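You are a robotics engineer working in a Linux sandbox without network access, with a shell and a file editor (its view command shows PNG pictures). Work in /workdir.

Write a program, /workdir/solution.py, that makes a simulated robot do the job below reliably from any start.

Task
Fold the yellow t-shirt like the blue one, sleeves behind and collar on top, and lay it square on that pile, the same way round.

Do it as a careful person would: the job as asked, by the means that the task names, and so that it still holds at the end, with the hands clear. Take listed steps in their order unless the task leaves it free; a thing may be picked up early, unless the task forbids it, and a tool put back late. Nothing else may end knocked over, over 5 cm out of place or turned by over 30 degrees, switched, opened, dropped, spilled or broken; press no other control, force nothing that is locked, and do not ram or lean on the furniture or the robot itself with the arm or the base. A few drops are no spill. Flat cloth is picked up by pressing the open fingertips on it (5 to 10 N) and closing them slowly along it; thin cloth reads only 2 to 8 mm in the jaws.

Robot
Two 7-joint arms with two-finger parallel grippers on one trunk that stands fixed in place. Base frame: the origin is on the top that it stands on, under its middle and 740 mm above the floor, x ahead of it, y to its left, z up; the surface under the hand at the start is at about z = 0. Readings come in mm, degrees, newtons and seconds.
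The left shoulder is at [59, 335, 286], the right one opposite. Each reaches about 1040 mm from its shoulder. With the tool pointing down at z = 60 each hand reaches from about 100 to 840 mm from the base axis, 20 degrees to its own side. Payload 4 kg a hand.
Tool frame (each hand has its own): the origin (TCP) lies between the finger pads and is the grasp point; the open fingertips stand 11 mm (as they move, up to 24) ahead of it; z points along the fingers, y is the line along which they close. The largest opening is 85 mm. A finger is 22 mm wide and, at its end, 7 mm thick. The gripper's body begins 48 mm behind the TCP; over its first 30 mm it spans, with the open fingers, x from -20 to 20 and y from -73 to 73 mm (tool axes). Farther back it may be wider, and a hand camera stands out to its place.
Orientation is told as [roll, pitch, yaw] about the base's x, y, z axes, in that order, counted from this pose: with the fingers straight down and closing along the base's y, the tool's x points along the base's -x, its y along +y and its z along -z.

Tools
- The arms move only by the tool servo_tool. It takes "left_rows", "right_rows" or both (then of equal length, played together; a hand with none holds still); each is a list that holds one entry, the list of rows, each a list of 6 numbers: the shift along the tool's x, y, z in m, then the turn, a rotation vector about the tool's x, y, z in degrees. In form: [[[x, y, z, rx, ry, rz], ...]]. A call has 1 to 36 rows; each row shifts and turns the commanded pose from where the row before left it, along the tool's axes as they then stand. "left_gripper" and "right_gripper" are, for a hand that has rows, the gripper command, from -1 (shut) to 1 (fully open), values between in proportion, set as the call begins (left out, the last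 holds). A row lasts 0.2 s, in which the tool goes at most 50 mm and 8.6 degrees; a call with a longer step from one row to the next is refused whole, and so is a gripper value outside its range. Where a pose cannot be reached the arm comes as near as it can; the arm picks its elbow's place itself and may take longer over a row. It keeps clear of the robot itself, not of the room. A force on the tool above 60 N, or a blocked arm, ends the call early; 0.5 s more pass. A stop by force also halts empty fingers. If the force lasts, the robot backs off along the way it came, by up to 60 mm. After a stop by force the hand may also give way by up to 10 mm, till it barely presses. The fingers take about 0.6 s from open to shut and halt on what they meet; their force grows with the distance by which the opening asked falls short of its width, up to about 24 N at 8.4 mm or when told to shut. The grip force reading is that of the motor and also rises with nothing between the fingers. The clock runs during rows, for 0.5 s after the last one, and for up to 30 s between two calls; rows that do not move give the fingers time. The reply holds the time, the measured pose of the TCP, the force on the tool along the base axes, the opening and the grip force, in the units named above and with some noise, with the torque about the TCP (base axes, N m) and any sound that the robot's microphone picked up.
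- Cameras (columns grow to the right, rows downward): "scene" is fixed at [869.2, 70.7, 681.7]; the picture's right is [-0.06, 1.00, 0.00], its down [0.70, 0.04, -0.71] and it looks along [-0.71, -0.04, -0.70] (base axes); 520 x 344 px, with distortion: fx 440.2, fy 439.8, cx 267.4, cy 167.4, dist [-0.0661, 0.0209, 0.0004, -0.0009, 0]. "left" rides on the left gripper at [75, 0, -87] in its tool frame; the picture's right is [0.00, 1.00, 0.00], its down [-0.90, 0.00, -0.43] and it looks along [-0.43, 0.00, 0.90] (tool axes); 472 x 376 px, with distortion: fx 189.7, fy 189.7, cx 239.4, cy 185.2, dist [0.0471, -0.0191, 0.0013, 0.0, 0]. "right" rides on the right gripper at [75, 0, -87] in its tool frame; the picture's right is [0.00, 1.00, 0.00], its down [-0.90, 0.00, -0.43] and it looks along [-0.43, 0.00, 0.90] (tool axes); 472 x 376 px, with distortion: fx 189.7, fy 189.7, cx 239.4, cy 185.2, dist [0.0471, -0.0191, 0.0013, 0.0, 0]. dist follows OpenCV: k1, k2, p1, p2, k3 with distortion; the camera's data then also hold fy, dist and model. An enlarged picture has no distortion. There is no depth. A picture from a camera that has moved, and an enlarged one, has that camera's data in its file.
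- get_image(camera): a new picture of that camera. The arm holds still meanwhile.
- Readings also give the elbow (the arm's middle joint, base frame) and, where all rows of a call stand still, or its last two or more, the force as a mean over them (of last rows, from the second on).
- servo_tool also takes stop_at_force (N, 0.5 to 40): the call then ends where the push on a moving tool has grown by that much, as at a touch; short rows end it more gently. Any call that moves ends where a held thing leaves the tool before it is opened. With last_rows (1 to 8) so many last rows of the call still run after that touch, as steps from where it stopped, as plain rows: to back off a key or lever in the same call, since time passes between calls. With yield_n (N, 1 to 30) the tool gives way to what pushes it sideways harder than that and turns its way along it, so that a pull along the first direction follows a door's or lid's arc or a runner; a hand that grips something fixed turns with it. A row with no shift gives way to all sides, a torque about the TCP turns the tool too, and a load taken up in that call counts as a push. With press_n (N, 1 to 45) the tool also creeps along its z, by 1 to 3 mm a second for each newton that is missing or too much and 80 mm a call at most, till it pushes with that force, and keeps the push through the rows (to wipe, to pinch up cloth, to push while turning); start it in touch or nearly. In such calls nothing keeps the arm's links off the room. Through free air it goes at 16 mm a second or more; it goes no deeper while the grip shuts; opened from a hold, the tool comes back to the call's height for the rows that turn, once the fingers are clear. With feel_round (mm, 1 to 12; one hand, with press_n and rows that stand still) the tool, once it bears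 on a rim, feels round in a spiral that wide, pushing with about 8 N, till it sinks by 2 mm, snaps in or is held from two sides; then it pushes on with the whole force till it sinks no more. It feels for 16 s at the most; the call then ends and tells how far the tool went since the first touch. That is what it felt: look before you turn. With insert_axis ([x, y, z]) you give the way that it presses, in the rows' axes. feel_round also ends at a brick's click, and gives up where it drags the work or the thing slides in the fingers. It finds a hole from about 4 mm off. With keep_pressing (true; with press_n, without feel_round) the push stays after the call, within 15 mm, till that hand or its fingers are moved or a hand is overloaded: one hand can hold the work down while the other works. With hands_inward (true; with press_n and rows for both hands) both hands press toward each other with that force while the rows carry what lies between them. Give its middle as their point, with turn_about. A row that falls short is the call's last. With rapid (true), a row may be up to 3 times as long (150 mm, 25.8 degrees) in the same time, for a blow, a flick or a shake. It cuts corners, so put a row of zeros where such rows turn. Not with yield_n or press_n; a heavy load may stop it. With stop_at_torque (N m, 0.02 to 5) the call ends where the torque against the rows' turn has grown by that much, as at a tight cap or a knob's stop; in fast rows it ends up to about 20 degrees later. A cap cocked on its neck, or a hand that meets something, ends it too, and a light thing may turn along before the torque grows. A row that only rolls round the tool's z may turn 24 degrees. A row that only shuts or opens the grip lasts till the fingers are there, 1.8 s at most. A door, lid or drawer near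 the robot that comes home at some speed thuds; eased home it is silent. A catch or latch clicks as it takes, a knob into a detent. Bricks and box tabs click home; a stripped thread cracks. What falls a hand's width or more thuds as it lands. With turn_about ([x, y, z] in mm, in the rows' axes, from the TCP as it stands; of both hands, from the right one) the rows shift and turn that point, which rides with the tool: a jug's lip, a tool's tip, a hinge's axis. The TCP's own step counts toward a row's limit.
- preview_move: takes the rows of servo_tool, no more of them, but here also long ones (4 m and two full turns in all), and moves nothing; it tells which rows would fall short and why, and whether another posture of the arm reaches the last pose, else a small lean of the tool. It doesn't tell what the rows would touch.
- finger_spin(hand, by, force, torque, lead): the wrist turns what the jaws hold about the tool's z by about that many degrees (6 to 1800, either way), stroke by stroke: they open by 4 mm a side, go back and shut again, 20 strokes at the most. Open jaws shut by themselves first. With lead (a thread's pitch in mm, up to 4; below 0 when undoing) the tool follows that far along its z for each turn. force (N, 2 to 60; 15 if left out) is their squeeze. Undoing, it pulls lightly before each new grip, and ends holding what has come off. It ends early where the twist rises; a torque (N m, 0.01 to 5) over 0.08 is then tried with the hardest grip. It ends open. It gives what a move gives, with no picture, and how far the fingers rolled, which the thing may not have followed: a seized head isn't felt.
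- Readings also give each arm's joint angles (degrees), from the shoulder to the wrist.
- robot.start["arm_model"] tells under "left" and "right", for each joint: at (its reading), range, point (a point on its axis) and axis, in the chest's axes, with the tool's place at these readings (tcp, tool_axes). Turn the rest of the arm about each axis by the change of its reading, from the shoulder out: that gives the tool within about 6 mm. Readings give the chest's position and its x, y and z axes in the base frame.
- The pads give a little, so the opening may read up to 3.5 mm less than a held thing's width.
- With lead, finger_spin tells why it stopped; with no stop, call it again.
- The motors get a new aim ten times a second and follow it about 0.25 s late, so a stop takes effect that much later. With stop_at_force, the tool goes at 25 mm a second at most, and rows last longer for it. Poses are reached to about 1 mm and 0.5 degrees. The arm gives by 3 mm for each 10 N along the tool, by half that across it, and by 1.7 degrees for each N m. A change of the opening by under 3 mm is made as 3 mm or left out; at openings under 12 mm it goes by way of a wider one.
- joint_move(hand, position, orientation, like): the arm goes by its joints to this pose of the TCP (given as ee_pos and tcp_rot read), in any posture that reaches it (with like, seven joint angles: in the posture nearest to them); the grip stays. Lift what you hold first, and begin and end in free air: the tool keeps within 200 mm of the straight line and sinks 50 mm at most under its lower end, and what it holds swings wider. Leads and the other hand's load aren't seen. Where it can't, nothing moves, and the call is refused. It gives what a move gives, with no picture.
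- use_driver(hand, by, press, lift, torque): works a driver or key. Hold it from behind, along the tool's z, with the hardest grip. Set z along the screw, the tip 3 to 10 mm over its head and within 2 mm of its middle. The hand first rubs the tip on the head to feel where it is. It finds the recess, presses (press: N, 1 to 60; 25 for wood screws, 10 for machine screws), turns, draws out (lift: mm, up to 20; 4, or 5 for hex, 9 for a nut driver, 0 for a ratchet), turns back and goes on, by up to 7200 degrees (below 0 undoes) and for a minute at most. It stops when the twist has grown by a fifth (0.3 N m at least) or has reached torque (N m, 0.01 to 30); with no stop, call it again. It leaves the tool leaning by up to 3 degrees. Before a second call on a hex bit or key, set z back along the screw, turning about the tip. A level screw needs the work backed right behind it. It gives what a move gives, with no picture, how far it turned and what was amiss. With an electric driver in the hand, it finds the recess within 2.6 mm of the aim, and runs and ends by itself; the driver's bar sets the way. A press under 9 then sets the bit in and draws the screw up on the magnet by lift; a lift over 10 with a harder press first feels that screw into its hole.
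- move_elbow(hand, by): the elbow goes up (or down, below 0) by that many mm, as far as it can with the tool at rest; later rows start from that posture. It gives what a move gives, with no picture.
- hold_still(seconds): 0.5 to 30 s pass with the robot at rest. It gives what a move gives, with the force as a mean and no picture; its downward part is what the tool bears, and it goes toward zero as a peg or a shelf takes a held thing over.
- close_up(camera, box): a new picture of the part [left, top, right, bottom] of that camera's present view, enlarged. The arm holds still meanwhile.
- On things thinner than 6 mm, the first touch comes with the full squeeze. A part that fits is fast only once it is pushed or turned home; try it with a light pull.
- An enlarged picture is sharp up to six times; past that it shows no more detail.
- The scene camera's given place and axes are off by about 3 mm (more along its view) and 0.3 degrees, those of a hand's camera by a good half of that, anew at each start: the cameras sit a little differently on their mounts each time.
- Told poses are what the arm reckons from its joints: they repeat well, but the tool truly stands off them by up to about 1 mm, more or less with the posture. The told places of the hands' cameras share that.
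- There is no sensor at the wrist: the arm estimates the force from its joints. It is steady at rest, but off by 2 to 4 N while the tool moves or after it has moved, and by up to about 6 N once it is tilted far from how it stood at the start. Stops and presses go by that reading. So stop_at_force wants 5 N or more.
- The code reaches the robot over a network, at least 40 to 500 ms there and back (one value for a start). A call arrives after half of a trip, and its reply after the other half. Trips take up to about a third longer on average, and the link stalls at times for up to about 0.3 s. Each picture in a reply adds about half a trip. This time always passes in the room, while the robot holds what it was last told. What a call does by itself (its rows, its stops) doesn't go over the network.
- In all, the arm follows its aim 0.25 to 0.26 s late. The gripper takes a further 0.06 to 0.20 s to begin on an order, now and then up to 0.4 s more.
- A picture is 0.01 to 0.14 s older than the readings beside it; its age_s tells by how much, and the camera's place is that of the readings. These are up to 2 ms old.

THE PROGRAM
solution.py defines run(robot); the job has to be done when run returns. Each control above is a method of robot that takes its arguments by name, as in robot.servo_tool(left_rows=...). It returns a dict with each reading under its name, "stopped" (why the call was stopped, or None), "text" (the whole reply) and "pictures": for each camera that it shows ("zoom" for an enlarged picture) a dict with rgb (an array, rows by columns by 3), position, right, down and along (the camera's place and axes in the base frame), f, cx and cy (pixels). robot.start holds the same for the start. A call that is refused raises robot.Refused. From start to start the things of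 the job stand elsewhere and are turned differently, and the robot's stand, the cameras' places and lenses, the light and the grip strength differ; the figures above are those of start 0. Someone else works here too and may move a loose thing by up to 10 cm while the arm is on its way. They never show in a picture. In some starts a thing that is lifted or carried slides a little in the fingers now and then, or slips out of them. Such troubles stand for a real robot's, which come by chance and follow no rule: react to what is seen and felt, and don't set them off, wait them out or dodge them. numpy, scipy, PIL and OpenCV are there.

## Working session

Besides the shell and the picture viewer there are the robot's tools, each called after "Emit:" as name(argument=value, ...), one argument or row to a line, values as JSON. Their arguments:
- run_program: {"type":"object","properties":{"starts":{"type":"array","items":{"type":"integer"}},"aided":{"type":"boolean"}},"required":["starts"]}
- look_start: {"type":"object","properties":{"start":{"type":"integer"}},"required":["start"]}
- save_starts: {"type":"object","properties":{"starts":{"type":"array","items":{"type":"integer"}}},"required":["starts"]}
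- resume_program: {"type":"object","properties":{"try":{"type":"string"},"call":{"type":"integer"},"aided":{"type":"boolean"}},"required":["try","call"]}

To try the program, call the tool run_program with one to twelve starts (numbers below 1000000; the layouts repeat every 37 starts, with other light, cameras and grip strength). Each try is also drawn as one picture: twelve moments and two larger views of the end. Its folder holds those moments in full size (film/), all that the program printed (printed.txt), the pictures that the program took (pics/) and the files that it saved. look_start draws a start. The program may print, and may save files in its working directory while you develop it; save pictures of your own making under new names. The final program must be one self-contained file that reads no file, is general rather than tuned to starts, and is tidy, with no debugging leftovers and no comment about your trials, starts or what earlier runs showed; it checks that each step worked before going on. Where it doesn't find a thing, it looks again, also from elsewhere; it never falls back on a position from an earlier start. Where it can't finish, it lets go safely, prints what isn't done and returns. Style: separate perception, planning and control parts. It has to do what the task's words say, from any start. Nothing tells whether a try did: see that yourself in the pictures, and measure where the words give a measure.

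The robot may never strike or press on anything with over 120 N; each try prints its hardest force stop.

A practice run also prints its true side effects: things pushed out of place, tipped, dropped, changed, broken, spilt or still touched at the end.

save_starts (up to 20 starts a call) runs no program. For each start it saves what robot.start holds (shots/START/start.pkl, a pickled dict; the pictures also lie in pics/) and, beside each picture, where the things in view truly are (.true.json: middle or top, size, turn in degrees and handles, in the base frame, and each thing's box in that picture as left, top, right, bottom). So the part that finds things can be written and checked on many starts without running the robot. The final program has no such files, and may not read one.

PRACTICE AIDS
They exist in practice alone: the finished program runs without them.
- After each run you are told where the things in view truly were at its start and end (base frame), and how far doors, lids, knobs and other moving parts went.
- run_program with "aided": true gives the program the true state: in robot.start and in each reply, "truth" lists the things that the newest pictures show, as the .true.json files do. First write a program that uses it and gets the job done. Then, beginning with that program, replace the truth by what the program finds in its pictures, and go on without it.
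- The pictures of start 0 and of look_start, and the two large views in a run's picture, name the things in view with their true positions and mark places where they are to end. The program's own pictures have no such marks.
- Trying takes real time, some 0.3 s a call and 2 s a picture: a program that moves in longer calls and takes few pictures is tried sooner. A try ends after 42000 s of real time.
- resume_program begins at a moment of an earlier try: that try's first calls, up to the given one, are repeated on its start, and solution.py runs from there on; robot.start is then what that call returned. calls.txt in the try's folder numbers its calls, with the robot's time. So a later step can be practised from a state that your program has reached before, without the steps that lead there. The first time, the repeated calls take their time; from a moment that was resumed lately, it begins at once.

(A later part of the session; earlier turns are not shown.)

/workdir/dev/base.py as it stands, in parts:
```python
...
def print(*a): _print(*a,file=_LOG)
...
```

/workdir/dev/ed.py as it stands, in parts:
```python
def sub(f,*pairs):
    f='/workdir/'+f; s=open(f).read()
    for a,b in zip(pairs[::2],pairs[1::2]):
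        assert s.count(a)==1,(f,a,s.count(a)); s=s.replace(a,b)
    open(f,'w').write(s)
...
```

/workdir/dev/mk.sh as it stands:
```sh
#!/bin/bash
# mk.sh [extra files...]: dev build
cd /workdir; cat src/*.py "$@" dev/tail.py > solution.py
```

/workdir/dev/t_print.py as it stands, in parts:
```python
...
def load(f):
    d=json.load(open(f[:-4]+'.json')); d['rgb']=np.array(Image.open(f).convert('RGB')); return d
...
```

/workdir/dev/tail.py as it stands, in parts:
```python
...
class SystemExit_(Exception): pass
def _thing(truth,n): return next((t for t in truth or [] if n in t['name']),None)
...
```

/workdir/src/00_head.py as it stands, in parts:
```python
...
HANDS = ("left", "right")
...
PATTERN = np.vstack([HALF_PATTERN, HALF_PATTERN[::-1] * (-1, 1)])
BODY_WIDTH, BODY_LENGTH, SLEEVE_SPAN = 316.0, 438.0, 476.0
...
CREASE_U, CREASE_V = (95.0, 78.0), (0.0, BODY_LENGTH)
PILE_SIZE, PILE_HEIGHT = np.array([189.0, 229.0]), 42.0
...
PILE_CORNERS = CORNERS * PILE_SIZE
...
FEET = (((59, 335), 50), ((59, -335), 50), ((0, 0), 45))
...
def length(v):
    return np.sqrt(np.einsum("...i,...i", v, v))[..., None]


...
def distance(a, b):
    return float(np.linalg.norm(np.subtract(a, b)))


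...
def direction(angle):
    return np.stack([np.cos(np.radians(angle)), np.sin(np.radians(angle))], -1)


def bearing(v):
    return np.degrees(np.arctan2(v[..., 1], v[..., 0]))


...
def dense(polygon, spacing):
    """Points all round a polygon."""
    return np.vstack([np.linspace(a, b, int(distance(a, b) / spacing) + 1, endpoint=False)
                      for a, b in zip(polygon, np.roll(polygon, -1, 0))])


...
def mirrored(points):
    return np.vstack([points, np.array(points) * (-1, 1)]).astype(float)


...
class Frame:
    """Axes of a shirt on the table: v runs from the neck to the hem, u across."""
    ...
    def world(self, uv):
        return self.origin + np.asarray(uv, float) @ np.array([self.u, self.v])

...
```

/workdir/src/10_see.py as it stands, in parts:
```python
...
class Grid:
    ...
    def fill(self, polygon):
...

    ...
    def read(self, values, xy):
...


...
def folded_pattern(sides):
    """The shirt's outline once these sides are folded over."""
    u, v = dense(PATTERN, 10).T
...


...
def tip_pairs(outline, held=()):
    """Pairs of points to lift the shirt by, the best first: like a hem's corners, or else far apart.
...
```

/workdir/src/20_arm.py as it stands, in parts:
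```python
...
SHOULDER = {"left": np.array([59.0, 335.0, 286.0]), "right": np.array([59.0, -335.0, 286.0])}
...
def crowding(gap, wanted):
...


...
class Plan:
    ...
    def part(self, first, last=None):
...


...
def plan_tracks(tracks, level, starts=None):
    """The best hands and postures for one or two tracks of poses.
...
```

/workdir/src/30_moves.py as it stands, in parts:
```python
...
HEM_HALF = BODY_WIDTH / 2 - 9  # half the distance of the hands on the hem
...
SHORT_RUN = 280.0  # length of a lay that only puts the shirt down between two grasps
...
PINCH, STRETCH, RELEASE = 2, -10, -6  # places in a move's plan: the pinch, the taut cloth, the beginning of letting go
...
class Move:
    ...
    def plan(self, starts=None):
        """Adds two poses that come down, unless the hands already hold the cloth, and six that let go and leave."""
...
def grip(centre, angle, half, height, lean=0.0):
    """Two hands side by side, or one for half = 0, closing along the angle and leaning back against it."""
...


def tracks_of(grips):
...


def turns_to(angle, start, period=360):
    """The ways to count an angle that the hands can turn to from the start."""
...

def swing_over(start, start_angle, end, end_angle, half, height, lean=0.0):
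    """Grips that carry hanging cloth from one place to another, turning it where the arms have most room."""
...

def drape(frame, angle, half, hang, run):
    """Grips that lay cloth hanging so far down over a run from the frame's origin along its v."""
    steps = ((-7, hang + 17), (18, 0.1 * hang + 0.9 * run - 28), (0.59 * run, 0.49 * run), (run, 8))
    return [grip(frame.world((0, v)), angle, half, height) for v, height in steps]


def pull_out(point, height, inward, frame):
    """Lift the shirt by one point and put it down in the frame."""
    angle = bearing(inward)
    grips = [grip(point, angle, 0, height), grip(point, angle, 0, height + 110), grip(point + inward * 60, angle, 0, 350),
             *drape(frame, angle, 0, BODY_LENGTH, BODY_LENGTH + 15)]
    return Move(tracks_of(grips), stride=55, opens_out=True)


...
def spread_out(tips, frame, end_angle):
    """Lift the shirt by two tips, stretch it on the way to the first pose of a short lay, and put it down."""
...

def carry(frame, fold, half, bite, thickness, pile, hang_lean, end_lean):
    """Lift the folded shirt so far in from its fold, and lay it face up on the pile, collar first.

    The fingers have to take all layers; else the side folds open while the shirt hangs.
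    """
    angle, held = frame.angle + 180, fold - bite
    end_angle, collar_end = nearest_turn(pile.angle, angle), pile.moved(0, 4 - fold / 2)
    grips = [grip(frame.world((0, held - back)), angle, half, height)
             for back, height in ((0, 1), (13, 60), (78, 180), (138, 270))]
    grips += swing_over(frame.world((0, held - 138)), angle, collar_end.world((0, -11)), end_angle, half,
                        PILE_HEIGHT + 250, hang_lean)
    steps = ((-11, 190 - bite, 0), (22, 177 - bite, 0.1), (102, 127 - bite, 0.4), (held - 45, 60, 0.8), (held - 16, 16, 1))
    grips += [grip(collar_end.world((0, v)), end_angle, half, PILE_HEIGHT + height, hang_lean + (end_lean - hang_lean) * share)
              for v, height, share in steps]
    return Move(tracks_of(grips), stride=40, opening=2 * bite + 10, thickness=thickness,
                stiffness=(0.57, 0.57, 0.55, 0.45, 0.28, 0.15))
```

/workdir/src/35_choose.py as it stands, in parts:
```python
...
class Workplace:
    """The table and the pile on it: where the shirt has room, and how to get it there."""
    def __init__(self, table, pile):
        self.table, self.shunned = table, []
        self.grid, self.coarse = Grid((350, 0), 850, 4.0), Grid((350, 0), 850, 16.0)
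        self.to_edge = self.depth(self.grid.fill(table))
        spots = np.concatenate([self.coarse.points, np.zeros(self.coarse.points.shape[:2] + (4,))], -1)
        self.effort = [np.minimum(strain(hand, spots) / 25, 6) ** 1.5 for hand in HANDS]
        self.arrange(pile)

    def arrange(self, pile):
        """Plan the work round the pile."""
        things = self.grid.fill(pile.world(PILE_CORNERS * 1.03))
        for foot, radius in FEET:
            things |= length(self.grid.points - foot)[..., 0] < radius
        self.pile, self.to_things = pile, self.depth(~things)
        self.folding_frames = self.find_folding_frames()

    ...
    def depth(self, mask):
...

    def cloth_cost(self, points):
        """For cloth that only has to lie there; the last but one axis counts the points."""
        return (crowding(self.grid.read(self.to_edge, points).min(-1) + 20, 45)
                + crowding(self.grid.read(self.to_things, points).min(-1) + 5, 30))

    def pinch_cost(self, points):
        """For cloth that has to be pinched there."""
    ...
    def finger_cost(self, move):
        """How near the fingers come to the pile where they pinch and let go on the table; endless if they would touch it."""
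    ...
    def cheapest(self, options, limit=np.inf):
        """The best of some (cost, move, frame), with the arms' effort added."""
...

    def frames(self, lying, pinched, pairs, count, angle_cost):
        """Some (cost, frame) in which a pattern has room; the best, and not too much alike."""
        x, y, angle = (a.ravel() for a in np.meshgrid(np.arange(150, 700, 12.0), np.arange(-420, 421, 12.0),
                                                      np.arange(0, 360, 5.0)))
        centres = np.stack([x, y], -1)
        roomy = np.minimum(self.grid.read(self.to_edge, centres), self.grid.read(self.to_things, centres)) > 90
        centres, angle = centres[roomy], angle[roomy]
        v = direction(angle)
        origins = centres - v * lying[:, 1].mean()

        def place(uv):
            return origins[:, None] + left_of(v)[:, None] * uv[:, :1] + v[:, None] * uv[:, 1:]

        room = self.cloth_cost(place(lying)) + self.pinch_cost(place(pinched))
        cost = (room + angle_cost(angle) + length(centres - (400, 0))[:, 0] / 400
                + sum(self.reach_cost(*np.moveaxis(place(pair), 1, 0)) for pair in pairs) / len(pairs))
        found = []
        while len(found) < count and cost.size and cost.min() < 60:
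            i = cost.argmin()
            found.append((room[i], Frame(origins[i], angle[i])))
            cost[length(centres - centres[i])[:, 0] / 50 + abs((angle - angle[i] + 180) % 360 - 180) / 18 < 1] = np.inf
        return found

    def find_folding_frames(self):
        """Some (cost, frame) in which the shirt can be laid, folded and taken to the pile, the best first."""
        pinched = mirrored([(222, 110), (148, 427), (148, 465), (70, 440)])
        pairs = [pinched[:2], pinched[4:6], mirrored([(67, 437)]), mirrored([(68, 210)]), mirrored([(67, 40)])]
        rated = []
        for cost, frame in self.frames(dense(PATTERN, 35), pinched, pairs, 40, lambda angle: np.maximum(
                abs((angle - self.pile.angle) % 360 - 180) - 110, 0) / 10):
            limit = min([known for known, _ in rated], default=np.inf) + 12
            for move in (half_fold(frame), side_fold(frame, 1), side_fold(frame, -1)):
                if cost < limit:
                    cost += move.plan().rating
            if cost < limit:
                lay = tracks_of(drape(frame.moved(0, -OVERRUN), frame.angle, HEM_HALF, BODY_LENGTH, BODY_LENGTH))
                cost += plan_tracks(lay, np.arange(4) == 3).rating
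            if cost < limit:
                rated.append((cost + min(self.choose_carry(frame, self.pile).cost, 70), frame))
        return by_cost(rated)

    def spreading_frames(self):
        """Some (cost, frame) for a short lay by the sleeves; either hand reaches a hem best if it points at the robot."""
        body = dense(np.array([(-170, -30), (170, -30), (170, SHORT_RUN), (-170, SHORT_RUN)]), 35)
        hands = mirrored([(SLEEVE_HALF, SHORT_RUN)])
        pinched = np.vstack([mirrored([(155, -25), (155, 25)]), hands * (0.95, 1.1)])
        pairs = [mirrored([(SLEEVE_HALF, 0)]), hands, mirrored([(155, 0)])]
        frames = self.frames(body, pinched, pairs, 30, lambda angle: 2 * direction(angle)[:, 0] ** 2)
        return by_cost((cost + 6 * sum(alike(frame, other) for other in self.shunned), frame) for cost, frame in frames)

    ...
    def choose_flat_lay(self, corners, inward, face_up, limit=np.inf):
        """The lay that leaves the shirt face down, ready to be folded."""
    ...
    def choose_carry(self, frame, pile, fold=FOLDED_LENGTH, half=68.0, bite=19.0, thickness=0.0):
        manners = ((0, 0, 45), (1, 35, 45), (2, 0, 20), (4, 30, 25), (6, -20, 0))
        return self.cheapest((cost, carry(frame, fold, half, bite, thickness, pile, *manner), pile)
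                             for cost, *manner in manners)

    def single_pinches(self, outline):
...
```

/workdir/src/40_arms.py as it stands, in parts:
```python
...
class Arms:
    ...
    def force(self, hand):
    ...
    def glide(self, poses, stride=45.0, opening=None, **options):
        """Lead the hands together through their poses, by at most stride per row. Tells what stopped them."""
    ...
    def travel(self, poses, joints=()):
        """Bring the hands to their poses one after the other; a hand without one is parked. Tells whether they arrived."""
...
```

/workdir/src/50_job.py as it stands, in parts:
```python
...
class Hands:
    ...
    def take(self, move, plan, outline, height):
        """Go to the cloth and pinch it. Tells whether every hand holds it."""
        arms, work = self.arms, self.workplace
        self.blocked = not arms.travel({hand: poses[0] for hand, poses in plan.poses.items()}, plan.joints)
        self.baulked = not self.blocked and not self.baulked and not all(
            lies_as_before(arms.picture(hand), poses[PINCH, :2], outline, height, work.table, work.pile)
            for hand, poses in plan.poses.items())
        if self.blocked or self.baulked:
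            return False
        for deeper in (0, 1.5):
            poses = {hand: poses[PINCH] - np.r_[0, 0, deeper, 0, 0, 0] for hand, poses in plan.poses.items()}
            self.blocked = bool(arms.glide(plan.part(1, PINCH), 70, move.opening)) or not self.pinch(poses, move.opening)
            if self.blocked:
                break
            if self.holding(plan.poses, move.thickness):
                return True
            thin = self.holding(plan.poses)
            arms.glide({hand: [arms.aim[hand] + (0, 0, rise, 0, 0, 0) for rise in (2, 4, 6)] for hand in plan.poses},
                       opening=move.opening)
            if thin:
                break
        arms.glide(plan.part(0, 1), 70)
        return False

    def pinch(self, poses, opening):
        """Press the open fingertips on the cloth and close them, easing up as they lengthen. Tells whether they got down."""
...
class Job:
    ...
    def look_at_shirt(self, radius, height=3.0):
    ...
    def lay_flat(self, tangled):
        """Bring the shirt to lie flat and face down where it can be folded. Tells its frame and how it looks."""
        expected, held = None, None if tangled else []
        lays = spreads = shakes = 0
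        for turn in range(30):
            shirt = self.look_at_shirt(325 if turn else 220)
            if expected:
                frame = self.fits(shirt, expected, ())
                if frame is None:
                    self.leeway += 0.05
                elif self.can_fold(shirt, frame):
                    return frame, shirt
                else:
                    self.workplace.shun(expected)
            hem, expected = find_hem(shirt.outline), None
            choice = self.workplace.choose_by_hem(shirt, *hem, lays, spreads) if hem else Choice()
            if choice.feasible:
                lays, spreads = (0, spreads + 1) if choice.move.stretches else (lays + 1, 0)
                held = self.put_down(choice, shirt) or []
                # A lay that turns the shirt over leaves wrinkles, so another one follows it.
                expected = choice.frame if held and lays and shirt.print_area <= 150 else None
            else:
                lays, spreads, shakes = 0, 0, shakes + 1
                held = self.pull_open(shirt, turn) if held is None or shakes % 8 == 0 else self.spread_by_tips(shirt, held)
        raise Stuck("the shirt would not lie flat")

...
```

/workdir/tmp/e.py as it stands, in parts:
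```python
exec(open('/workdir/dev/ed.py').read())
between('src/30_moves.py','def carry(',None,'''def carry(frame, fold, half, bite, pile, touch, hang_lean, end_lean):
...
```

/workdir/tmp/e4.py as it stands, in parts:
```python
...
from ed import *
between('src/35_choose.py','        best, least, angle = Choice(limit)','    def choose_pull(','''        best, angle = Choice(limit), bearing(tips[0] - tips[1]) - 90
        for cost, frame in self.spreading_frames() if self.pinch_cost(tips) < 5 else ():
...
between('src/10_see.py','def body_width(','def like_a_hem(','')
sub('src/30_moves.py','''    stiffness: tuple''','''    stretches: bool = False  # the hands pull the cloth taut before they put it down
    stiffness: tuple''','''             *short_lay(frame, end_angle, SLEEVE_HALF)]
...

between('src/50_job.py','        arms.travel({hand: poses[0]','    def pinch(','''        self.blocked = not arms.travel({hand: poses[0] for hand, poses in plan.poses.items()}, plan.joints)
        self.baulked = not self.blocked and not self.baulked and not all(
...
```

View /workdir/tmp/a.png

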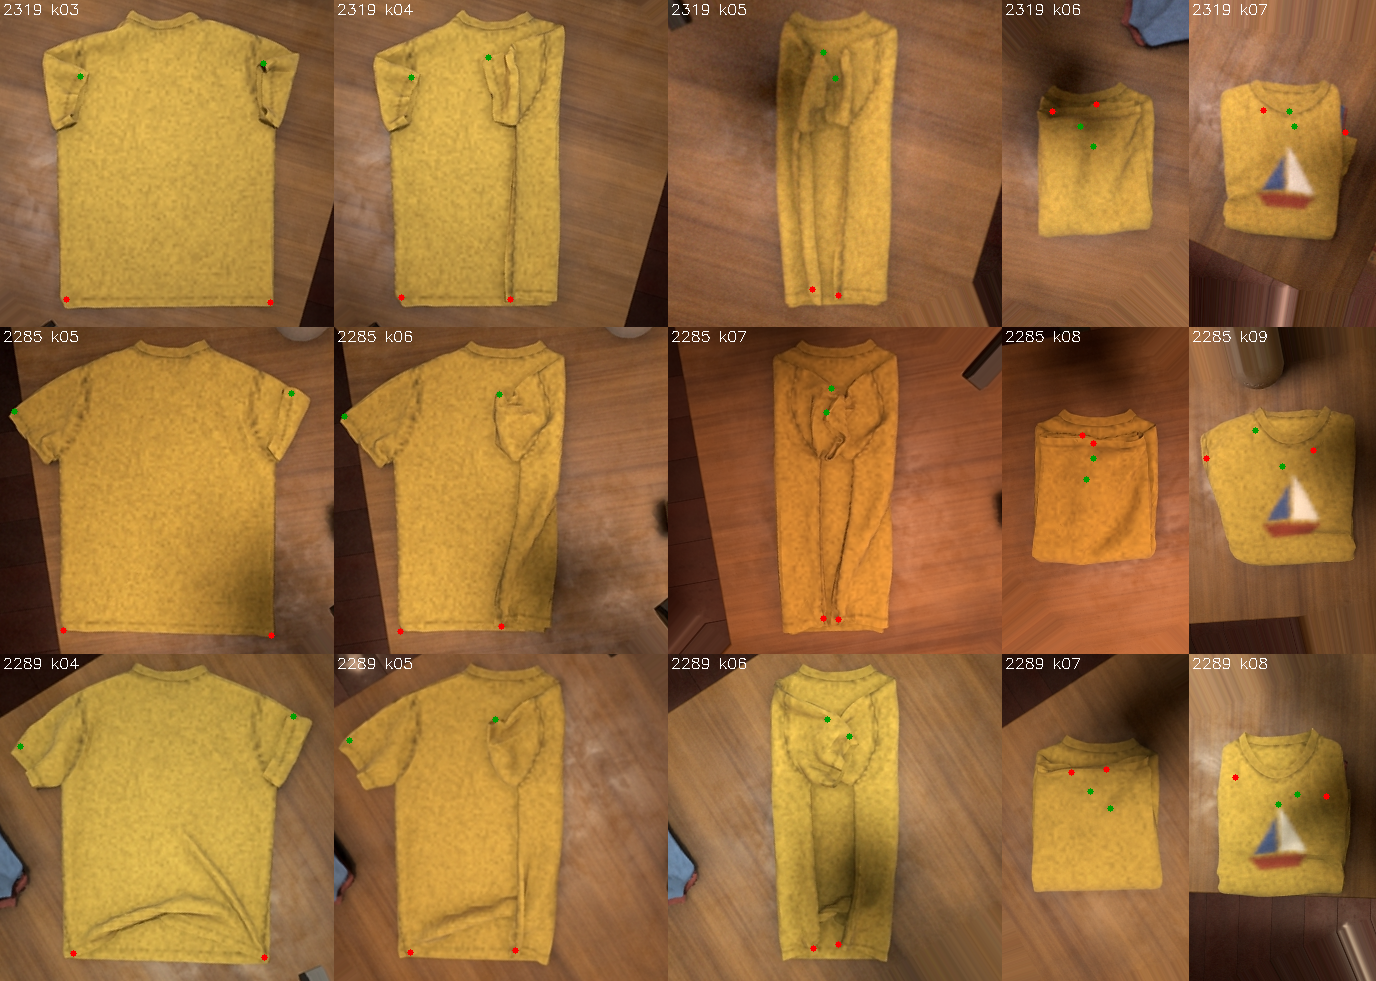

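```bash
cd /workdir && cp -r src src_bak6 && cat dev/ed.py && python3 - <<'EOF'
exec(open('dev/ed.py').read())
sub('src/30_moves.py',
'''def drape(frame, angle, half, hang, run):''',
'''def swing_round(start, start_angle, end, end_angle, height, lean=0.0):
    """Grips of a single hand that carries hanging cloth in an arc round the column of the nearer arm."""
    column = min((shoulder[:2] for shoulder in SHOULDER.values()), key=lambda at: length([start, end] - at).sum())
    radii, bearings = length([start, end] - column)[:, 0], bearing([start, end] - column)
    bulge = 4 * max(300 - radii.mean(), 0)
    return [grip(column + direction(bearings @ (1 - t, t)) * (radii @ (1 - t, t) + bulge * t * (1 - t)),
                 start_angle + (end_angle - start_angle) * t, 0, height, lean * t) for t in np.arange(1, 7) / 6]


def drape(frame, angle, half, hang, run):''',
'''    grips = [grip(point, angle, 0, height), grip(point, angle, 0, height + 110), grip(point + inward * 60, angle, 0, 350),
             *drape(frame, angle, 0, BODY_LENGTH, BODY_LENGTH + 15)]''',
'''    lifted = point + inward * 60
    grips = [grip(point, angle, 0, height), grip(point, angle, 0, height + 110), grip(lifted, angle, 0, 350),
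             *swing_round(lifted, angle, frame.origin, angle, BODY_LENGTH + 17)[:-1],
             *drape(frame, angle, 0, BODY_LENGTH, BODY_LENGTH + 15)]''',
'''    grips += swing_over(frame.world((0, held - 138)), angle, collar_end.world((0, -11)), end_angle, half,
                        PILE_HEIGHT + 250, hang_lean)
''',
'''    way = frame.world((0, held - 138)), angle, collar_end.world((0, -11)), end_angle
    grips += swing_over(*way, half, PILE_HEIGHT + 250, hang_lean) if half else swing_round(*way, PILE_HEIGHT + 250)
''')
sub('src/35_choose.py',
'''        things = self.grid.fill(pile.world(PILE_CORNERS * 1.03))
        for foot, radius in FEET:
            things |= length(self.grid.points - foot)[..., 0] < radius
        self.pile, self.to_things = pile, self.depth(~things)
''',
'''        to_pile = self.depth(~self.grid.fill(pile.world(PILE_CORNERS * 1.03)))
        to_feet = np.min([length(self.grid.points - foot)[..., 0] - radius for foot, radius in FEET], 0)
        self.pile, self.to_things = pile, np.minimum(to_pile, to_feet)
        self.to_obstacles = np.minimum(np.maximum(to_pile, to_pile / 6), to_feet)
''',
'''    def cloth_cost(self, points):
        """For cloth that only has to lie there; the last but one axis counts the points."""
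        return (crowding(self.grid.read(self.to_edge, points).min(-1) + 20, 45)
                + crowding(self.grid.read(self.to_things, points).min(-1) + 5, 30))
''',
'''    def cloth_cost(self, points, at_side):
        """For cloth that only has to lie there; at a pinch, the shirt's sides may lie over the edge of the pile.

        The last but one axis counts the points.
        """
        room = np.where(at_side, self.grid.read(self.to_obstacles, points), self.grid.read(self.to_things, points))
        return crowding(self.grid.read(self.to_edge, points).min(-1) + 20, 45) + crowding(room.min(-1) + 5, 30)
''',
'''        room = self.cloth_cost(place(lying)) + self.pinch_cost(place(pinched))
''',
'''        lying = np.vstack([lying, np.clip(lying, (-CREASE_U[0], -np.inf), (CREASE_U[0], np.inf))])
        room = self.cloth_cost(place(lying), abs(lying[:, 0]) > CREASE_U[0]) + self.pinch_cost(place(pinched))
''',
'''        manners = ((0, 0, 45), (1, 35, 45), (2, 0, 20), (4, 30, 25), (6, -20, 0))
        return self.cheapest((cost, carry(frame, fold, half, bite, thickness, pile, *manner), pile)
                             for cost, *manner in manners)
''',
'''        """With both hands if they reach the pile, else with one."""
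        manners = ((0, half, 0, 45), (1, half, 35, 45), (2, half, 0, 20), (4, half, 30, 25), (6, half, -20, 0),
                   (50, 0, 0, 45), (52, 0, 0, 20))
        return self.cheapest((cost, carry(frame, fold, bite, thickness, pile, *manner), pile) for cost, *manner in manners)
''')
sub('src/30_moves.py','def carry(frame, fold, half, bite, thickness, pile, hang_lean, end_lean):','def carry(frame, fold, bite, thickness, pile, half, hang_lean, end_lean):')
sub('src/35_choose.py','at a pinch, the shirt','if need be, the shirt')
sub('src/50_job.py',
'''            self.blocked = bool(arms.glide(plan.part(1, PINCH), 70, move.opening)) or not self.pinch(poses, move.opening)
''',
'''            lowered = any(not arms.glide(plan.part(1, PINCH), 70, move.opening) for _ in range(2))
            self.blocked = not (lowered and self.pinch(poses, move.opening))
''',
'''            shirt = self.look_at_shirt(325 if turn else 220)
''',
'''            on_pile = self.place is not None and distance(self.place, self.workplace.pile.origin) < 60
            shirt = self.look_at_shirt(325 if turn else 220, 3 + PILE_HEIGHT * on_pile)
''')
EOF
export OMP_NUM_THREADS=1; python3 dev/t_plan.py 4 35 14 31 1 5 7 15 19
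```

```text
def sub(f,*pairs):
    f='/workdir/'+f; s=open(f).read()
    for a,b in zip(pairs[::2],pairs[1::2]):
        assert s.count(a)==1,(f,a,s.count(a)); s=s.replace(a,b)
    open(f,'w').write(s)
def between(f,a,b,new):
    f='/workdir/'+f; s=open(f).read(); i=s.index(a); j=s.index(b,i) if b else len(s); open(f,'w').write(s[:i]+new+s[j:])
4 F 59.8 [ 355. -129.] 120 | S 7.2/3.2 305 D 2.7/1.3 | T 5.2/1.8 30 D 2.6/1.1 [10 13 12]
35 F 19.9 [425. 383.] 225 | S 57.4/6.8 315 D 84.9/24.9 | T 46.7/1.7 315 D 84.9/24.9 [2 2 4]
14 F 5.7 [ 381. -205.] 110 | S 1.1/1.8 275 D 0.3/1.1 | T 0.6/1.1 275 D 0.3/1.1 [12  1  1]
31 F 7.7 [ 356. -239.] 100 | S 2.2/0.3 20 D 2.2/2.5 | T 2.5/1.0 60 D 2.3/2.6 [5 2 3]
1 F 7.9 [ 332. -287.] 100 | S 5.3/0.3 15 D 5.2/2.6 | T 5.4/0.7 55 D 5.6/1.4 [6 3 4]
5 F 7.9 [ 375. -235.] 105 | S 2.8/0.2 5 D 2.9/2.0 | T 3.5/1.0 55 D 5.4/3.8 [6 1 3]
7 F 9.6 [470. 395.] 230 | S 2.4/0.3 315 D 2.6/2.9 | T 2.2/1.9 330 D 1.3/1.8 [6 1 5]
15 F 11.0 [443. 419.] 235 | S 3.9/2.3 55 D 2.5/3.2 | T 3.0/1.2 45 D 2.6/3.2 [5 2 1]
19 F 11.5 [446. 407.] 230 | S 11.0/5.1 60 D 4.1/4.1 | T 5.5/2.0 60 D 4.1/4.1 [4 5 3]
```

View /workdir/tmp/m4.jpg

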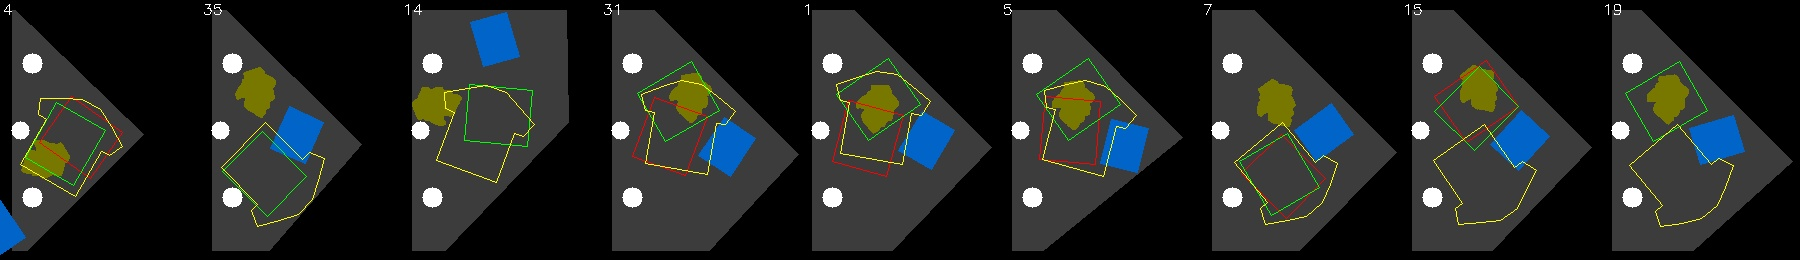

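```bash
cd /workdir && sed -i 's|np.maximum(to_pile, to_pile / 6), to_feet|np.maximum(to_pile, to_pile / 6 - 12), to_feet|' src/35_choose.py && cat dev/why.py && cat > dev/t35.py <<'EOF'
import sys,pickle,time
exec(''.join(open('src/'+f).read() for f in('00_head.py','10_see.py','20_arm.py','30_moves.py','35_choose.py')))
LL=pickle.load(open('tmp/layouts.pkl','rb')); L=LL[int(sys.argv[1])]; W=Workplace(L['table'],Frame(*L['pile']))
F=lambda f:'(%.0f,%.0f,%.0f)'%(*f.origin,f.angle)
print([('%.1f'%c,F(f)) for c,f in W.folding_frames[:8]])
tips=tip_pairs(L['outline'])[0]; print(tips)
for c,f in W.spreading_frames()[:10]:
    ms=[spread_out(tips,f,e) for e in turns_to(f.angle,bearing(tips[0]-tips[1])-90,180)]
    D=W.choose_flat_lay(f.world(mirrored([(HEM_HALF+4,10)])),f.v,False)
    print('%.1f'%c,F(f),['%.1f/%.1f'%(m.plan().cost,W.finger_cost(m)) for m in ms],'D %.1f/%.1f'%(D.cost,D.plan.cost if D.plan else -1),D.frame and F(D.frame))
EOF
OMP_NUM_THREADS=1 python3 dev/t35.py 35
```

```text
def why(P):
    np.set_printoptions(precision=0,suppress=True,linewidth=220)
    hs=list(P.poses); n=len(P.poses[hs[0]]); st=np.arange(0,n-1+1e-9,1/4); b=np.minimum(st.astype(int),n-2); sh=(st-b)[:,None]
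    J={h:follow(h,P.joints[h],P.poses[h][b]*(1-sh)+P.poses[h][b+1]*sh) for h in hs}; B={h:balls(h,J[h]) for h in hs}
    pc=pair_cost(*B.values()) if len(hs)==2 else st*0
    print('cost %.1f'%P.cost)
    for i in range(0,len(st),4):
        k=slice(i,i+4); row=[(room_cost(B[h])[k].max(),joint_cost(J[h])[k].max(),strain(h,P.poses[h][i//4])) for h in hs]
        if max(pc[k].max(),np.max(row))>2.5: print(' ',i//4,'pair %.0f'%pc[k].max(),*[f"{h[0]} {P.poses[h][i//4]} r/j/s {np.array(r)} J{J[h][i]}" for h,r in zip(hs,row)])
[('28.8', '(413,359,225)'), ('31.0', '(437,380,220)'), ('35.4', '(461,383,225)'), ('37.5', '(386,419,230)'), ('39.9', '(407,395,235)'), ('84.4', '(331,441,240)'), ('178.7', '(236,-275,100)')]
[[ 202.42952022  -82.41598098]
 [ 189.57764053 -296.57990749]]
14.7 (114,112,40) ['16.7/inf'] D 6.2/5.0 (413,359,225)
16.0 (122,316,315) ['6.8/0.0'] D 82.6/22.6 (413,359,225)
16.0 (98,-68,315) ['25.6/inf'] D 86.9/19.9 (413,359,225)
17.1 (366,320,220) ['20.0/inf'] D inf/-1.0 None
18.8 (112,-288,60) ['27.7/0.0', '29.8/0.0'] D 70.5/10.5 (413,359,225)
19.7 (106,84,50) ['30.3/inf'] D 5.3/4.6 (413,359,225)
20.8 (106,372,310) ['30.3/0.0'] D 125.8/65.8 (413,359,225)
20.9 (106,-252,50) ['28.0/0.0'] D 2.8/3.4 (413,359,225)
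21.0 (45,283,340) ['11.6/0.0'] D 83.1/23.1 (413,359,225)
21.0 (348,360,215) ['6.8/inf'] D 26.5/8.8 (413,359,225)
```

```bash
cd /workdir && python3 - <<'EOF'
exec(open('dev/ed.py').read())
sub('src/35_choose.py',
'''        to_feet = np.min([length(self.grid.points - foot)[..., 0] - radius for foot, radius in FEET], 0)
        self.pile, self.to_things = pile, np.minimum(to_pile, to_feet)
        self.to_obstacles = np.minimum(np.maximum(to_pile, to_pile / 6 - 12), to_feet)
''',
'''        self.pile, self.to_things = pile, np.minimum(to_pile, self.to_feet)
        self.to_obstacles = np.minimum(np.maximum(to_pile, to_pile / 6 - 12), self.to_feet)
''',
'''        spots = np.concatenate(''',
'''        self.to_feet = np.min([length(self.grid.points - foot)[..., 0] - radius for foot, radius in FEET], 0)
        spots = np.concatenate(''',
'''    def cloth_cost(self, points, at_side):
        """For cloth that only has to lie there; if need be, the shirt's sides may lie over the edge of the pile.

        The last but one axis counts the points.
        """
        room = np.where(at_side, self.grid.read(self.to_obstacles, points), self.grid.read(self.to_things, points))
        return crowding(self.grid.read(self.to_edge, points).min(-1) + 20, 45) + crowding(room.min(-1) + 5, 30)
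''',
'''    def cloth_cost(self, points, flat):
        """For cloth that only has to lie there; if need be, all but the flat part may lie over the pile.

        The last but one axis counts the points.
        """
        room = np.minimum(self.grid.read(self.to_obstacles, points).min(-1), self.grid.read(self.to_things, flat).min(-1))
        return crowding(self.grid.read(self.to_edge, points).min(-1) + 20, 45) + crowding(room + 5, 30)
''',
'def frames(self, lying, pinched, pairs, count, angle_cost):','def frames(self, lying, flat, pinched, pairs, count, angle_cost):',
'self.grid.read(self.to_things, centres)) > 90','self.grid.read(self.to_feet, centres)) > 90',
'''        lying = np.vstack([lying, np.clip(lying, (-CREASE_U[0], -np.inf), (CREASE_U[0], np.inf))])
        room = self.cloth_cost(place(lying), abs(lying[:, 0]) > CREASE_U[0]) + self.pinch_cost(place(pinched))
''',
'''        room = self.cloth_cost(place(lying), place(flat)) + self.pinch_cost(place(pinched))
''',
'''        rated = []
        for cost, frame in self.frames(dense(PATTERN, 35), pinched, pairs, 40, lambda angle: np.maximum(
                abs((angle - self.pile.angle) % 360 - 180) - 110, 0) / 10):
''',
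'''        frames = self.frames(dense(PATTERN, 35), folded_pattern((1, -1))[::5], pinched, pairs, 40,
                             lambda angle: np.maximum(abs((angle - self.pile.angle) % 360 - 180) - 110, 0) / 10)
        rated = []
        for cost, frame in frames:
''',
'''self.frames(body, pinched, pairs, 30,''','''self.frames(body, body[body[:, 1] < 70], pinched, pairs, 30,''')
EOF
OMP_NUM_THREADS=1 python3 dev/t35.py 35; OMP_NUM_THREADS=1 python3 dev/t_plan.py 4 35 14 31 1 5 7 15 19
```

```text
[('25.4', '(410,383,230)'), ('31.0', '(437,380,220)'), ('31.8', '(461,383,225)'), ('39.1', '(386,431,230)'), ('45.0', '(343,429,240)'), ('74.3', '(473,329,215)'), ('80.8', '(458,-138,115)'), ('81.1', '(437,335,225)')]
[[ 202.42952022  -82.41598098]
 [ 189.57764053 -296.57990749]]
2.1 (492,132,215) ['13.7/0.0'] D 79.7/17.3 (410,383,230)
2.5 (428,-72,120) ['6.8/0.0'] D 7.4/4.5 (410,383,230)
2.9 (282,-78,55) ['16.5/0.0'] D 5.0/3.2 (410,383,230)
3.6 (490,-64,135) ['6.8/0.0'] D 7.7/4.6 (410,383,230)
4.2 (302,136,315) ['6.8/0.0'] D 5.2/3.4 (410,383,230)
4.5 (515,137,205) ['12.7/0.0'] D 33.1/8.0 (386,431,230)
4.8 (480,-48,145) ['6.8/0.0'] D 12.3/5.6 (410,383,230)
6.0 (298,-36,50) ['14.8/0.0'] D 5.6/3.3 (410,383,230)
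7.4 (462,74,210) ['13.8/0.0'] D 81.3/10.8 (410,383,230)
7.5 (462,-92,140) ['6.8/0.0'] D 10.2/4.8 (410,383,230)
4 F 59.8 [ 355. -129.] 120 | S 7.2/3.2 305 D 2.7/1.3 | T 5.2/1.8 30 D 2.6/1.1 [10 13 12]
35 F 25.4 [410. 383.] 230 | S 20.8/6.8 315 D 5.2/3.4 | T 9.6/2.6 55 D 5.0/3.2 [5 3 4]
14 F 5.7 [ 381. -205.] 110 | S 1.1/1.8 275 D 0.3/1.1 | T 0.6/1.1 275 D 0.3/1.1 [11  1  1]
31 F 8.3 [ 437. -347.] 135 | S 1.6/0.3 20 D 1.6/2.5 | T 1.9/1.0 60 D 1.7/2.6 [4 3 3]
1 F 11.5 [ 410. -371.] 130 | S 1.9/0.8 55 D 3.3/3.6 | T 2.9/2.1 55 D 3.3/3.6 [5 1 1]
5 F 9.3 [ 425. -359.] 135 | S 1.5/0.2 5 D 1.5/2.0 | T 2.1/0.9 55 D 3.8/3.6 [5 1 3]
7 F 9.7 [431. 443.] 235 | S 5.5/1.7 305 D 4.5/4.2 | T 5.2/1.4 50 D 4.8/4.4 [ 5  8 12]
15 F 11.1 [ 410. -371.] 130 | S 2.0/0.8 315 D 1.8/2.7 | T 4.5/0.4 210 D 4.3/4.1 [5 2 6]
19 F 16.9 [395. 443.] 235 | S 11.1/3.5 55 D 6.2/4.1 | T 7.4/1.8 60 D 6.2/4.1 [ 5 13 10]
```

View /workdir/tmp/m4.jpg

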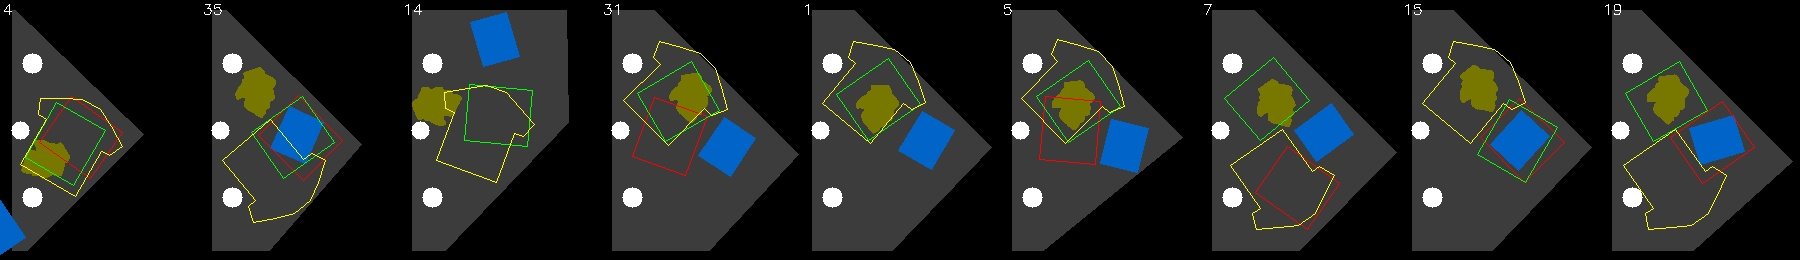

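```bash
cd /workdir && python3 - <<'EOF'
exec(open('dev/ed.py').read())
sub('src/35_choose.py',
'''        body = dense(np.array([(-170, -30), (170, -30), (170, SHORT_RUN), (-170, SHORT_RUN)]), 35)
''',
'''        body = np.stack(np.meshgrid(np.linspace(-170, 170, 9), np.linspace(-30, SHORT_RUN, 8)), -1).reshape(-1, 2)
''')
EOF
OMP_NUM_THREADS=1 python3 dev/t35.py 35; OMP_NUM_THREADS=1 python3 dev/t_plan.py 4 35 14 31 1 5 7 15 19
```

```text
[('25.4', '(410,383,230)'), ('31.0', '(437,380,220)'), ('31.8', '(461,383,225)'), ('39.1', '(386,431,230)'), ('45.0', '(343,429,240)'), ('74.3', '(473,329,215)'), ('80.8', '(458,-138,115)'), ('81.1', '(437,335,225)')]
[[ 202.42952022  -82.41598098]
 [ 189.57764053 -296.57990749]]
11.7 (150,318,305) ['6.8/0.0'] D 79.6/17.3 (410,383,230)
11.8 (114,308,320) ['6.8/0.0'] D 80.5/18.1 (410,383,230)
13.4 (130,276,310) ['6.8/0.0'] D 10.0/5.5 (410,383,230)
13.6 (96,252,325) ['8.2/0.0'] D 19.4/6.3 (410,383,230)
14.2 (51,-10,10) ['16.4/0.0'] D 9.4/5.3 (410,383,230)
14.4 (126,-246,55) ['23.6/0.0'] D 5.1/3.3 (410,383,230)
14.6 (114,112,40) ['16.7/inf'] D 8.8/5.1 (410,383,230)
14.7 (178,300,310) ['6.8/0.0'] D 7.1/4.3 (410,383,230)
15.1 (49,11,355) ['16.4/0.0'] D 5.2/3.4 (410,383,230)
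15.4 (61,36,0) ['16.4/0.0'] D 5.3/3.4 (410,383,230)
4 F 59.8 [ 355. -129.] 120 | S 7.2/3.2 305 D 2.7/1.3 | T 5.1/1.8 30 D 2.6/1.1 [11 15 15]
35 F 25.4 [410. 383.] 230 | S 33.2/6.8 310 D 7.7/4.6 | T 20.5/0.9 355 D 5.2/3.4 [6 5 5]
14 F 5.7 [ 381. -205.] 110 | S 1.1/1.8 275 D 0.3/1.1 | T 0.6/1.1 275 D 0.3/1.1 [13  2  1]
31 F 8.3 [ 437. -347.] 135 | S 1.6/0.3 20 D 1.6/2.5 | T 1.9/1.0 60 D 1.7/2.6 [5 4 5]
1 F 11.5 [ 410. -371.] 130 | S 1.9/0.8 55 D 3.1/3.5 | T 2.7/2.0 55 D 3.1/3.5 [6 3 4]
5 F 9.3 [ 425. -359.] 135 | S 1.6/0.5 20 D 1.5/1.9 | T 2.0/1.0 60 D 1.8/2.2 [6 2 5]
7 F 9.7 [431. 443.] 235 | S 5.5/0.4 310 D 8.1/3.0 | T 5.3/1.5 50 D 4.8/4.4 [ 7 14 17]
15 F 11.1 [ 410. -371.] 130 | S 4.0/1.8 310 D 2.2/3.0 | T 9.7/4.6 55 D 3.0/3.5 [6 4 6]
19 F 16.9 [395. 443.] 235 | S 11.9/3.1 200 D 8.7/4.3 | T 11.3/2.5 5 D 5.9/3.9 [ 6 14 11]
```

View /workdir/tmp/m4.jpg

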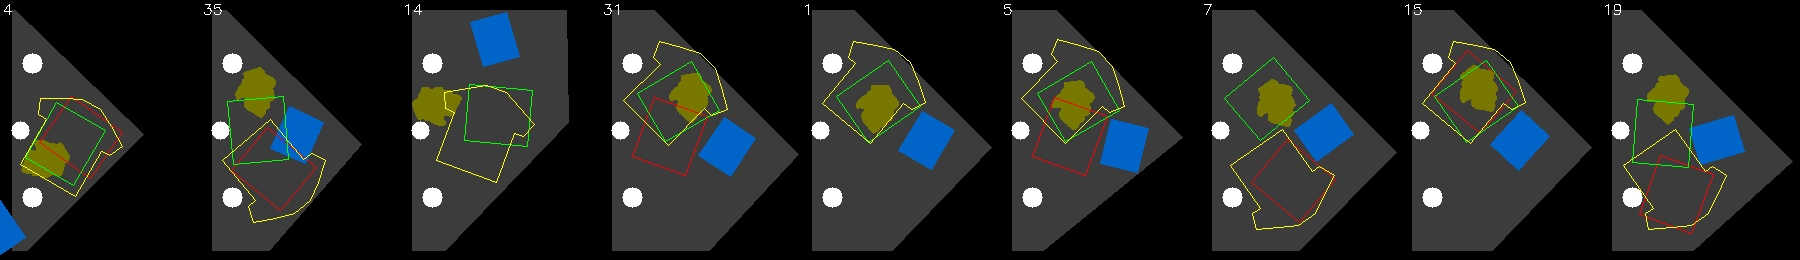

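```bash
cd /workdir && python3 dev/lint.py | tail -5
cat > dev/pat.py <<'EOF'

_inspect=Job.inspect
def _pat(job,pile):
    arms=job.arms; robot=arms.robot
    try: _inspect(job,pile)
    except Setback as e: print('inspect:',e)
    hand=min(HANDS,key=lambda h:distance(SHOULDER[h][:2],pile.origin))
    def top(tag):
        y=_thing(robot.get_image(camera=hand).get('truth'),'yellow'); print(tag,y and (y['top_z'],[c[2] for c in y['own_corners']]))
    top('before')
    for v in (-50,20,85):
        tr=tracks_of([grip(pile.world((0,v)),pile.angle,0,h) for h in (190,80,62,54,48)]); P=plan_tracks(tr,np.ones(5,bool))
        if P.cost>9 or not arms.travel({h:p[0] for h,p in P.poses.items()},P.joints): continue
        hand=list(P.poses)[0]; z=[]
        for i in range(1,5):
            arms.glide(P.part(i,i+1),40,60); z.append(float(arms.force(hand)[2]))
            if z[-1]>12: break
        arms.glide(P.part(0,1),50); top(str(z))
    raise SystemExit_('pat done')
Job.inspect=_pat
LIMIT=520
EOF
dev/mk.sh dev/pat.py
```

```text
attr? sweep
attr? stiffness
attr? origin
attr? move
1664 lines; longest 130 ; >120: 24
```

Emit:
run_program(
  starts=[2335,2366,2372,2403],
  aided=true,
)

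```text
start 2335: the program ran to its end; ended at 389 s after 140 calls; force stops 0; side effects: none; picture: runs/040_start2335/film.png
truly, at the start (base frame, mm): yellow t-shirt middle [124.0, 154.0, 31.0], its own corners (two of the hem, then the upper outer ends) [[147.0, 176.0, 2.0], [118.0, 170.0, 1.0], [27.0, 196.0, 1.0], [189.0, 71.0, 2.0]], the middle of its top edge [102.0, 107.0, 2.0], 21% lying open
truly, at the end (base frame, mm): yellow t-shirt middle [-120.0, 494.0, 57.0], its own corners (two of the hem, then the upper outer ends) [[-132.0, 411.0, 61.0], [-173.0, 438.0, 51.0], [-99.0, 450.0, 65.0], [-167.0, 480.0, 64.0]], the middle of its top edge [-189.0, 396.0, 37.0], 27% lying open; folded blue t-shirt middle [-119.0, 492.0, 31.0], turned 146.0 degrees; folded red t-shirt middle [-128.0, 482.0, 10.0], turned 144.0 degrees
before (82.0, [64.0, 51.0, 66.0, 65.0])
[-0.7, 0.4, 1.2, 0.8] (81.0, [61.0, 51.0, 65.0, 64.0])
[0.2, 0.1, 0.0, 0.8] (81.0, [61.0, 51.0, 65.0, 64.0])
[1.0, 0.0, -0.1, -0.7] (81.0, [61.0, 51.0, 65.0, 64.0])
pat done

start 2366: the program ran to its end; ended at 521 s after 154 calls; force stops 0; side effects: child tee is still touched; picture: runs/040_start2366/film.png
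truly, at the start (base frame, mm): yellow t-shirt middle [187.0, -191.0, 31.0], its own corners (two of the hem, then the upper outer ends) [[215.0, -208.0, 2.0], [202.0, -181.0, 1.0], [205.0, -86.0, 1.0], [123.0, -274.0, 2.0]], the middle of its top edge [136.0, -181.0, 2.0], 21% lying open; folded blue t-shirt middle [384.0, 24.0, 31.0], turned 24.0 degrees; folded red t-shirt middle [386.0, 33.0, 10.0], turned 21.0 degrees
truly, at the end (base frame, mm): yellow t-shirt middle [289.0, 206.0, 12.0], its own corners (two of the hem, then the upper outer ends) [[222.0, -41.0, 8.0], [44.0, 194.0, 5.0], [286.0, 398.0, 1.0], [464.0, 140.0, 27.0]], the middle of its top edge [454.0, 307.0, 2.0], 86% lying open; folded red t-shirt middle [390.0, 31.0, 10.0], turned 20.0 degrees; folded blue t-shirt middle [410.0, 18.0, 31.0], turned 19.0 degrees; pill wheel middle [161.0, -69.0, -360.0], turned 45.0 degrees; yellow pot lid middle [310.0, 8.0, -394.0], turned 62.0 degrees; grey lap board middle [168.0, -76.0, -405.0], turned 45.0 degrees; orange pill pot middle [363.0, -45.0, -382.0], turned 45.0 degrees
dev limit

start 2372: the program ran to its end; ended at 380 s after 145 calls; force stops 0; side effects: none; picture: runs/040_start2372/film.png
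truly, at the start (base frame, mm): yellow t-shirt middle [124.0, 154.0, 31.0], its own corners (two of the hem, then the upper outer ends) [[147.0, 176.0, 2.0], [118.0, 170.0, 1.0], [27.0, 196.0, 1.0], [189.0, 71.0, 2.0]], the middle of its top edge [102.0, 106.0, 2.0], 21% lying open
truly, at the end (base frame, mm): yellow t-shirt middle [-117.0, 499.0, 57.0], its own corners (two of the hem, then the upper outer ends) [[-121.0, 397.0, 54.0], [-167.0, 438.0, 48.0], [-137.0, 451.0, 56.0], [-141.0, 526.0, 60.0]], the middle of its top edge [-177.0, 426.0, 43.0], 26% lying open; folded blue t-shirt middle [-119.0, 492.0, 31.0], turned 146.0 degrees; folded red t-shirt middle [-127.0, 482.0, 10.0], turned 144.0 degrees
before (100.0, [55.0, 52.0, 56.0, 60.0])
[-1.1, 0.3, 0.1, 2.5] (98.0, [55.0, 48.0, 56.0, 60.0])
[0.3, -0.4, 1.4, 0.3] (97.0, [54.0, 48.0, 56.0, 60.0])
[-0.7, 0.1, -1.2, 0.4] (97.0, [54.0, 48.0, 56.0, 60.0])
pat done

start 2403: the program ran to its end; ended at 328 s after 123 calls; force stops 0; side effects: none; picture: runs/040_start2403/film.png
truly, at the start (base frame, mm): yellow t-shirt middle [187.0, -191.0, 31.0], its own corners (two of the hem, then the upper outer ends) [[215.0, -208.0, 2.0], [202.0, -181.0, 1.0], [205.0, -86.0, 1.0], [123.0, -274.0, 2.0]], the middle of its top edge [136.0, -181.0, 2.0], 21% lying open; folded blue t-shirt middle [384.0, 24.0, 31.0], turned 24.0 degrees; folded red t-shirt middle [386.0, 33.0, 10.0], turned 21.0 degrees
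truly, at the end (base frame, mm): yellow t-shirt middle [391.0, 0.0, 55.0], its own corners (two of the hem, then the upper outer ends) [[306.0, 53.0, 48.0], [398.0, 92.0, 50.0], [341.0, 38.0, 48.0], [359.0, 41.0, 59.0]], the middle of its top edge [345.0, 108.0, 43.0], 28% lying open; folded blue t-shirt middle [393.0, 12.0, 31.0], turned 24.0 degrees; folded red t-shirt middle [388.0, 29.0, 10.0], turned 21.0 degrees
before (77.0, [48.0, 50.0, 48.0, 60.0])
[1.6, 4.0, 4.2, 5.8] (77.0, [48.0, 50.0, 48.0, 59.0])
[3.0, 2.1, 2.1, 2.7] (77.0, [48.0, 50.0, 48.0, 59.0])
[0.4, 0.6, 1.4, 1.9] (77.0, [48.0, 50.0, 48.0, 59.0])
pat done
```

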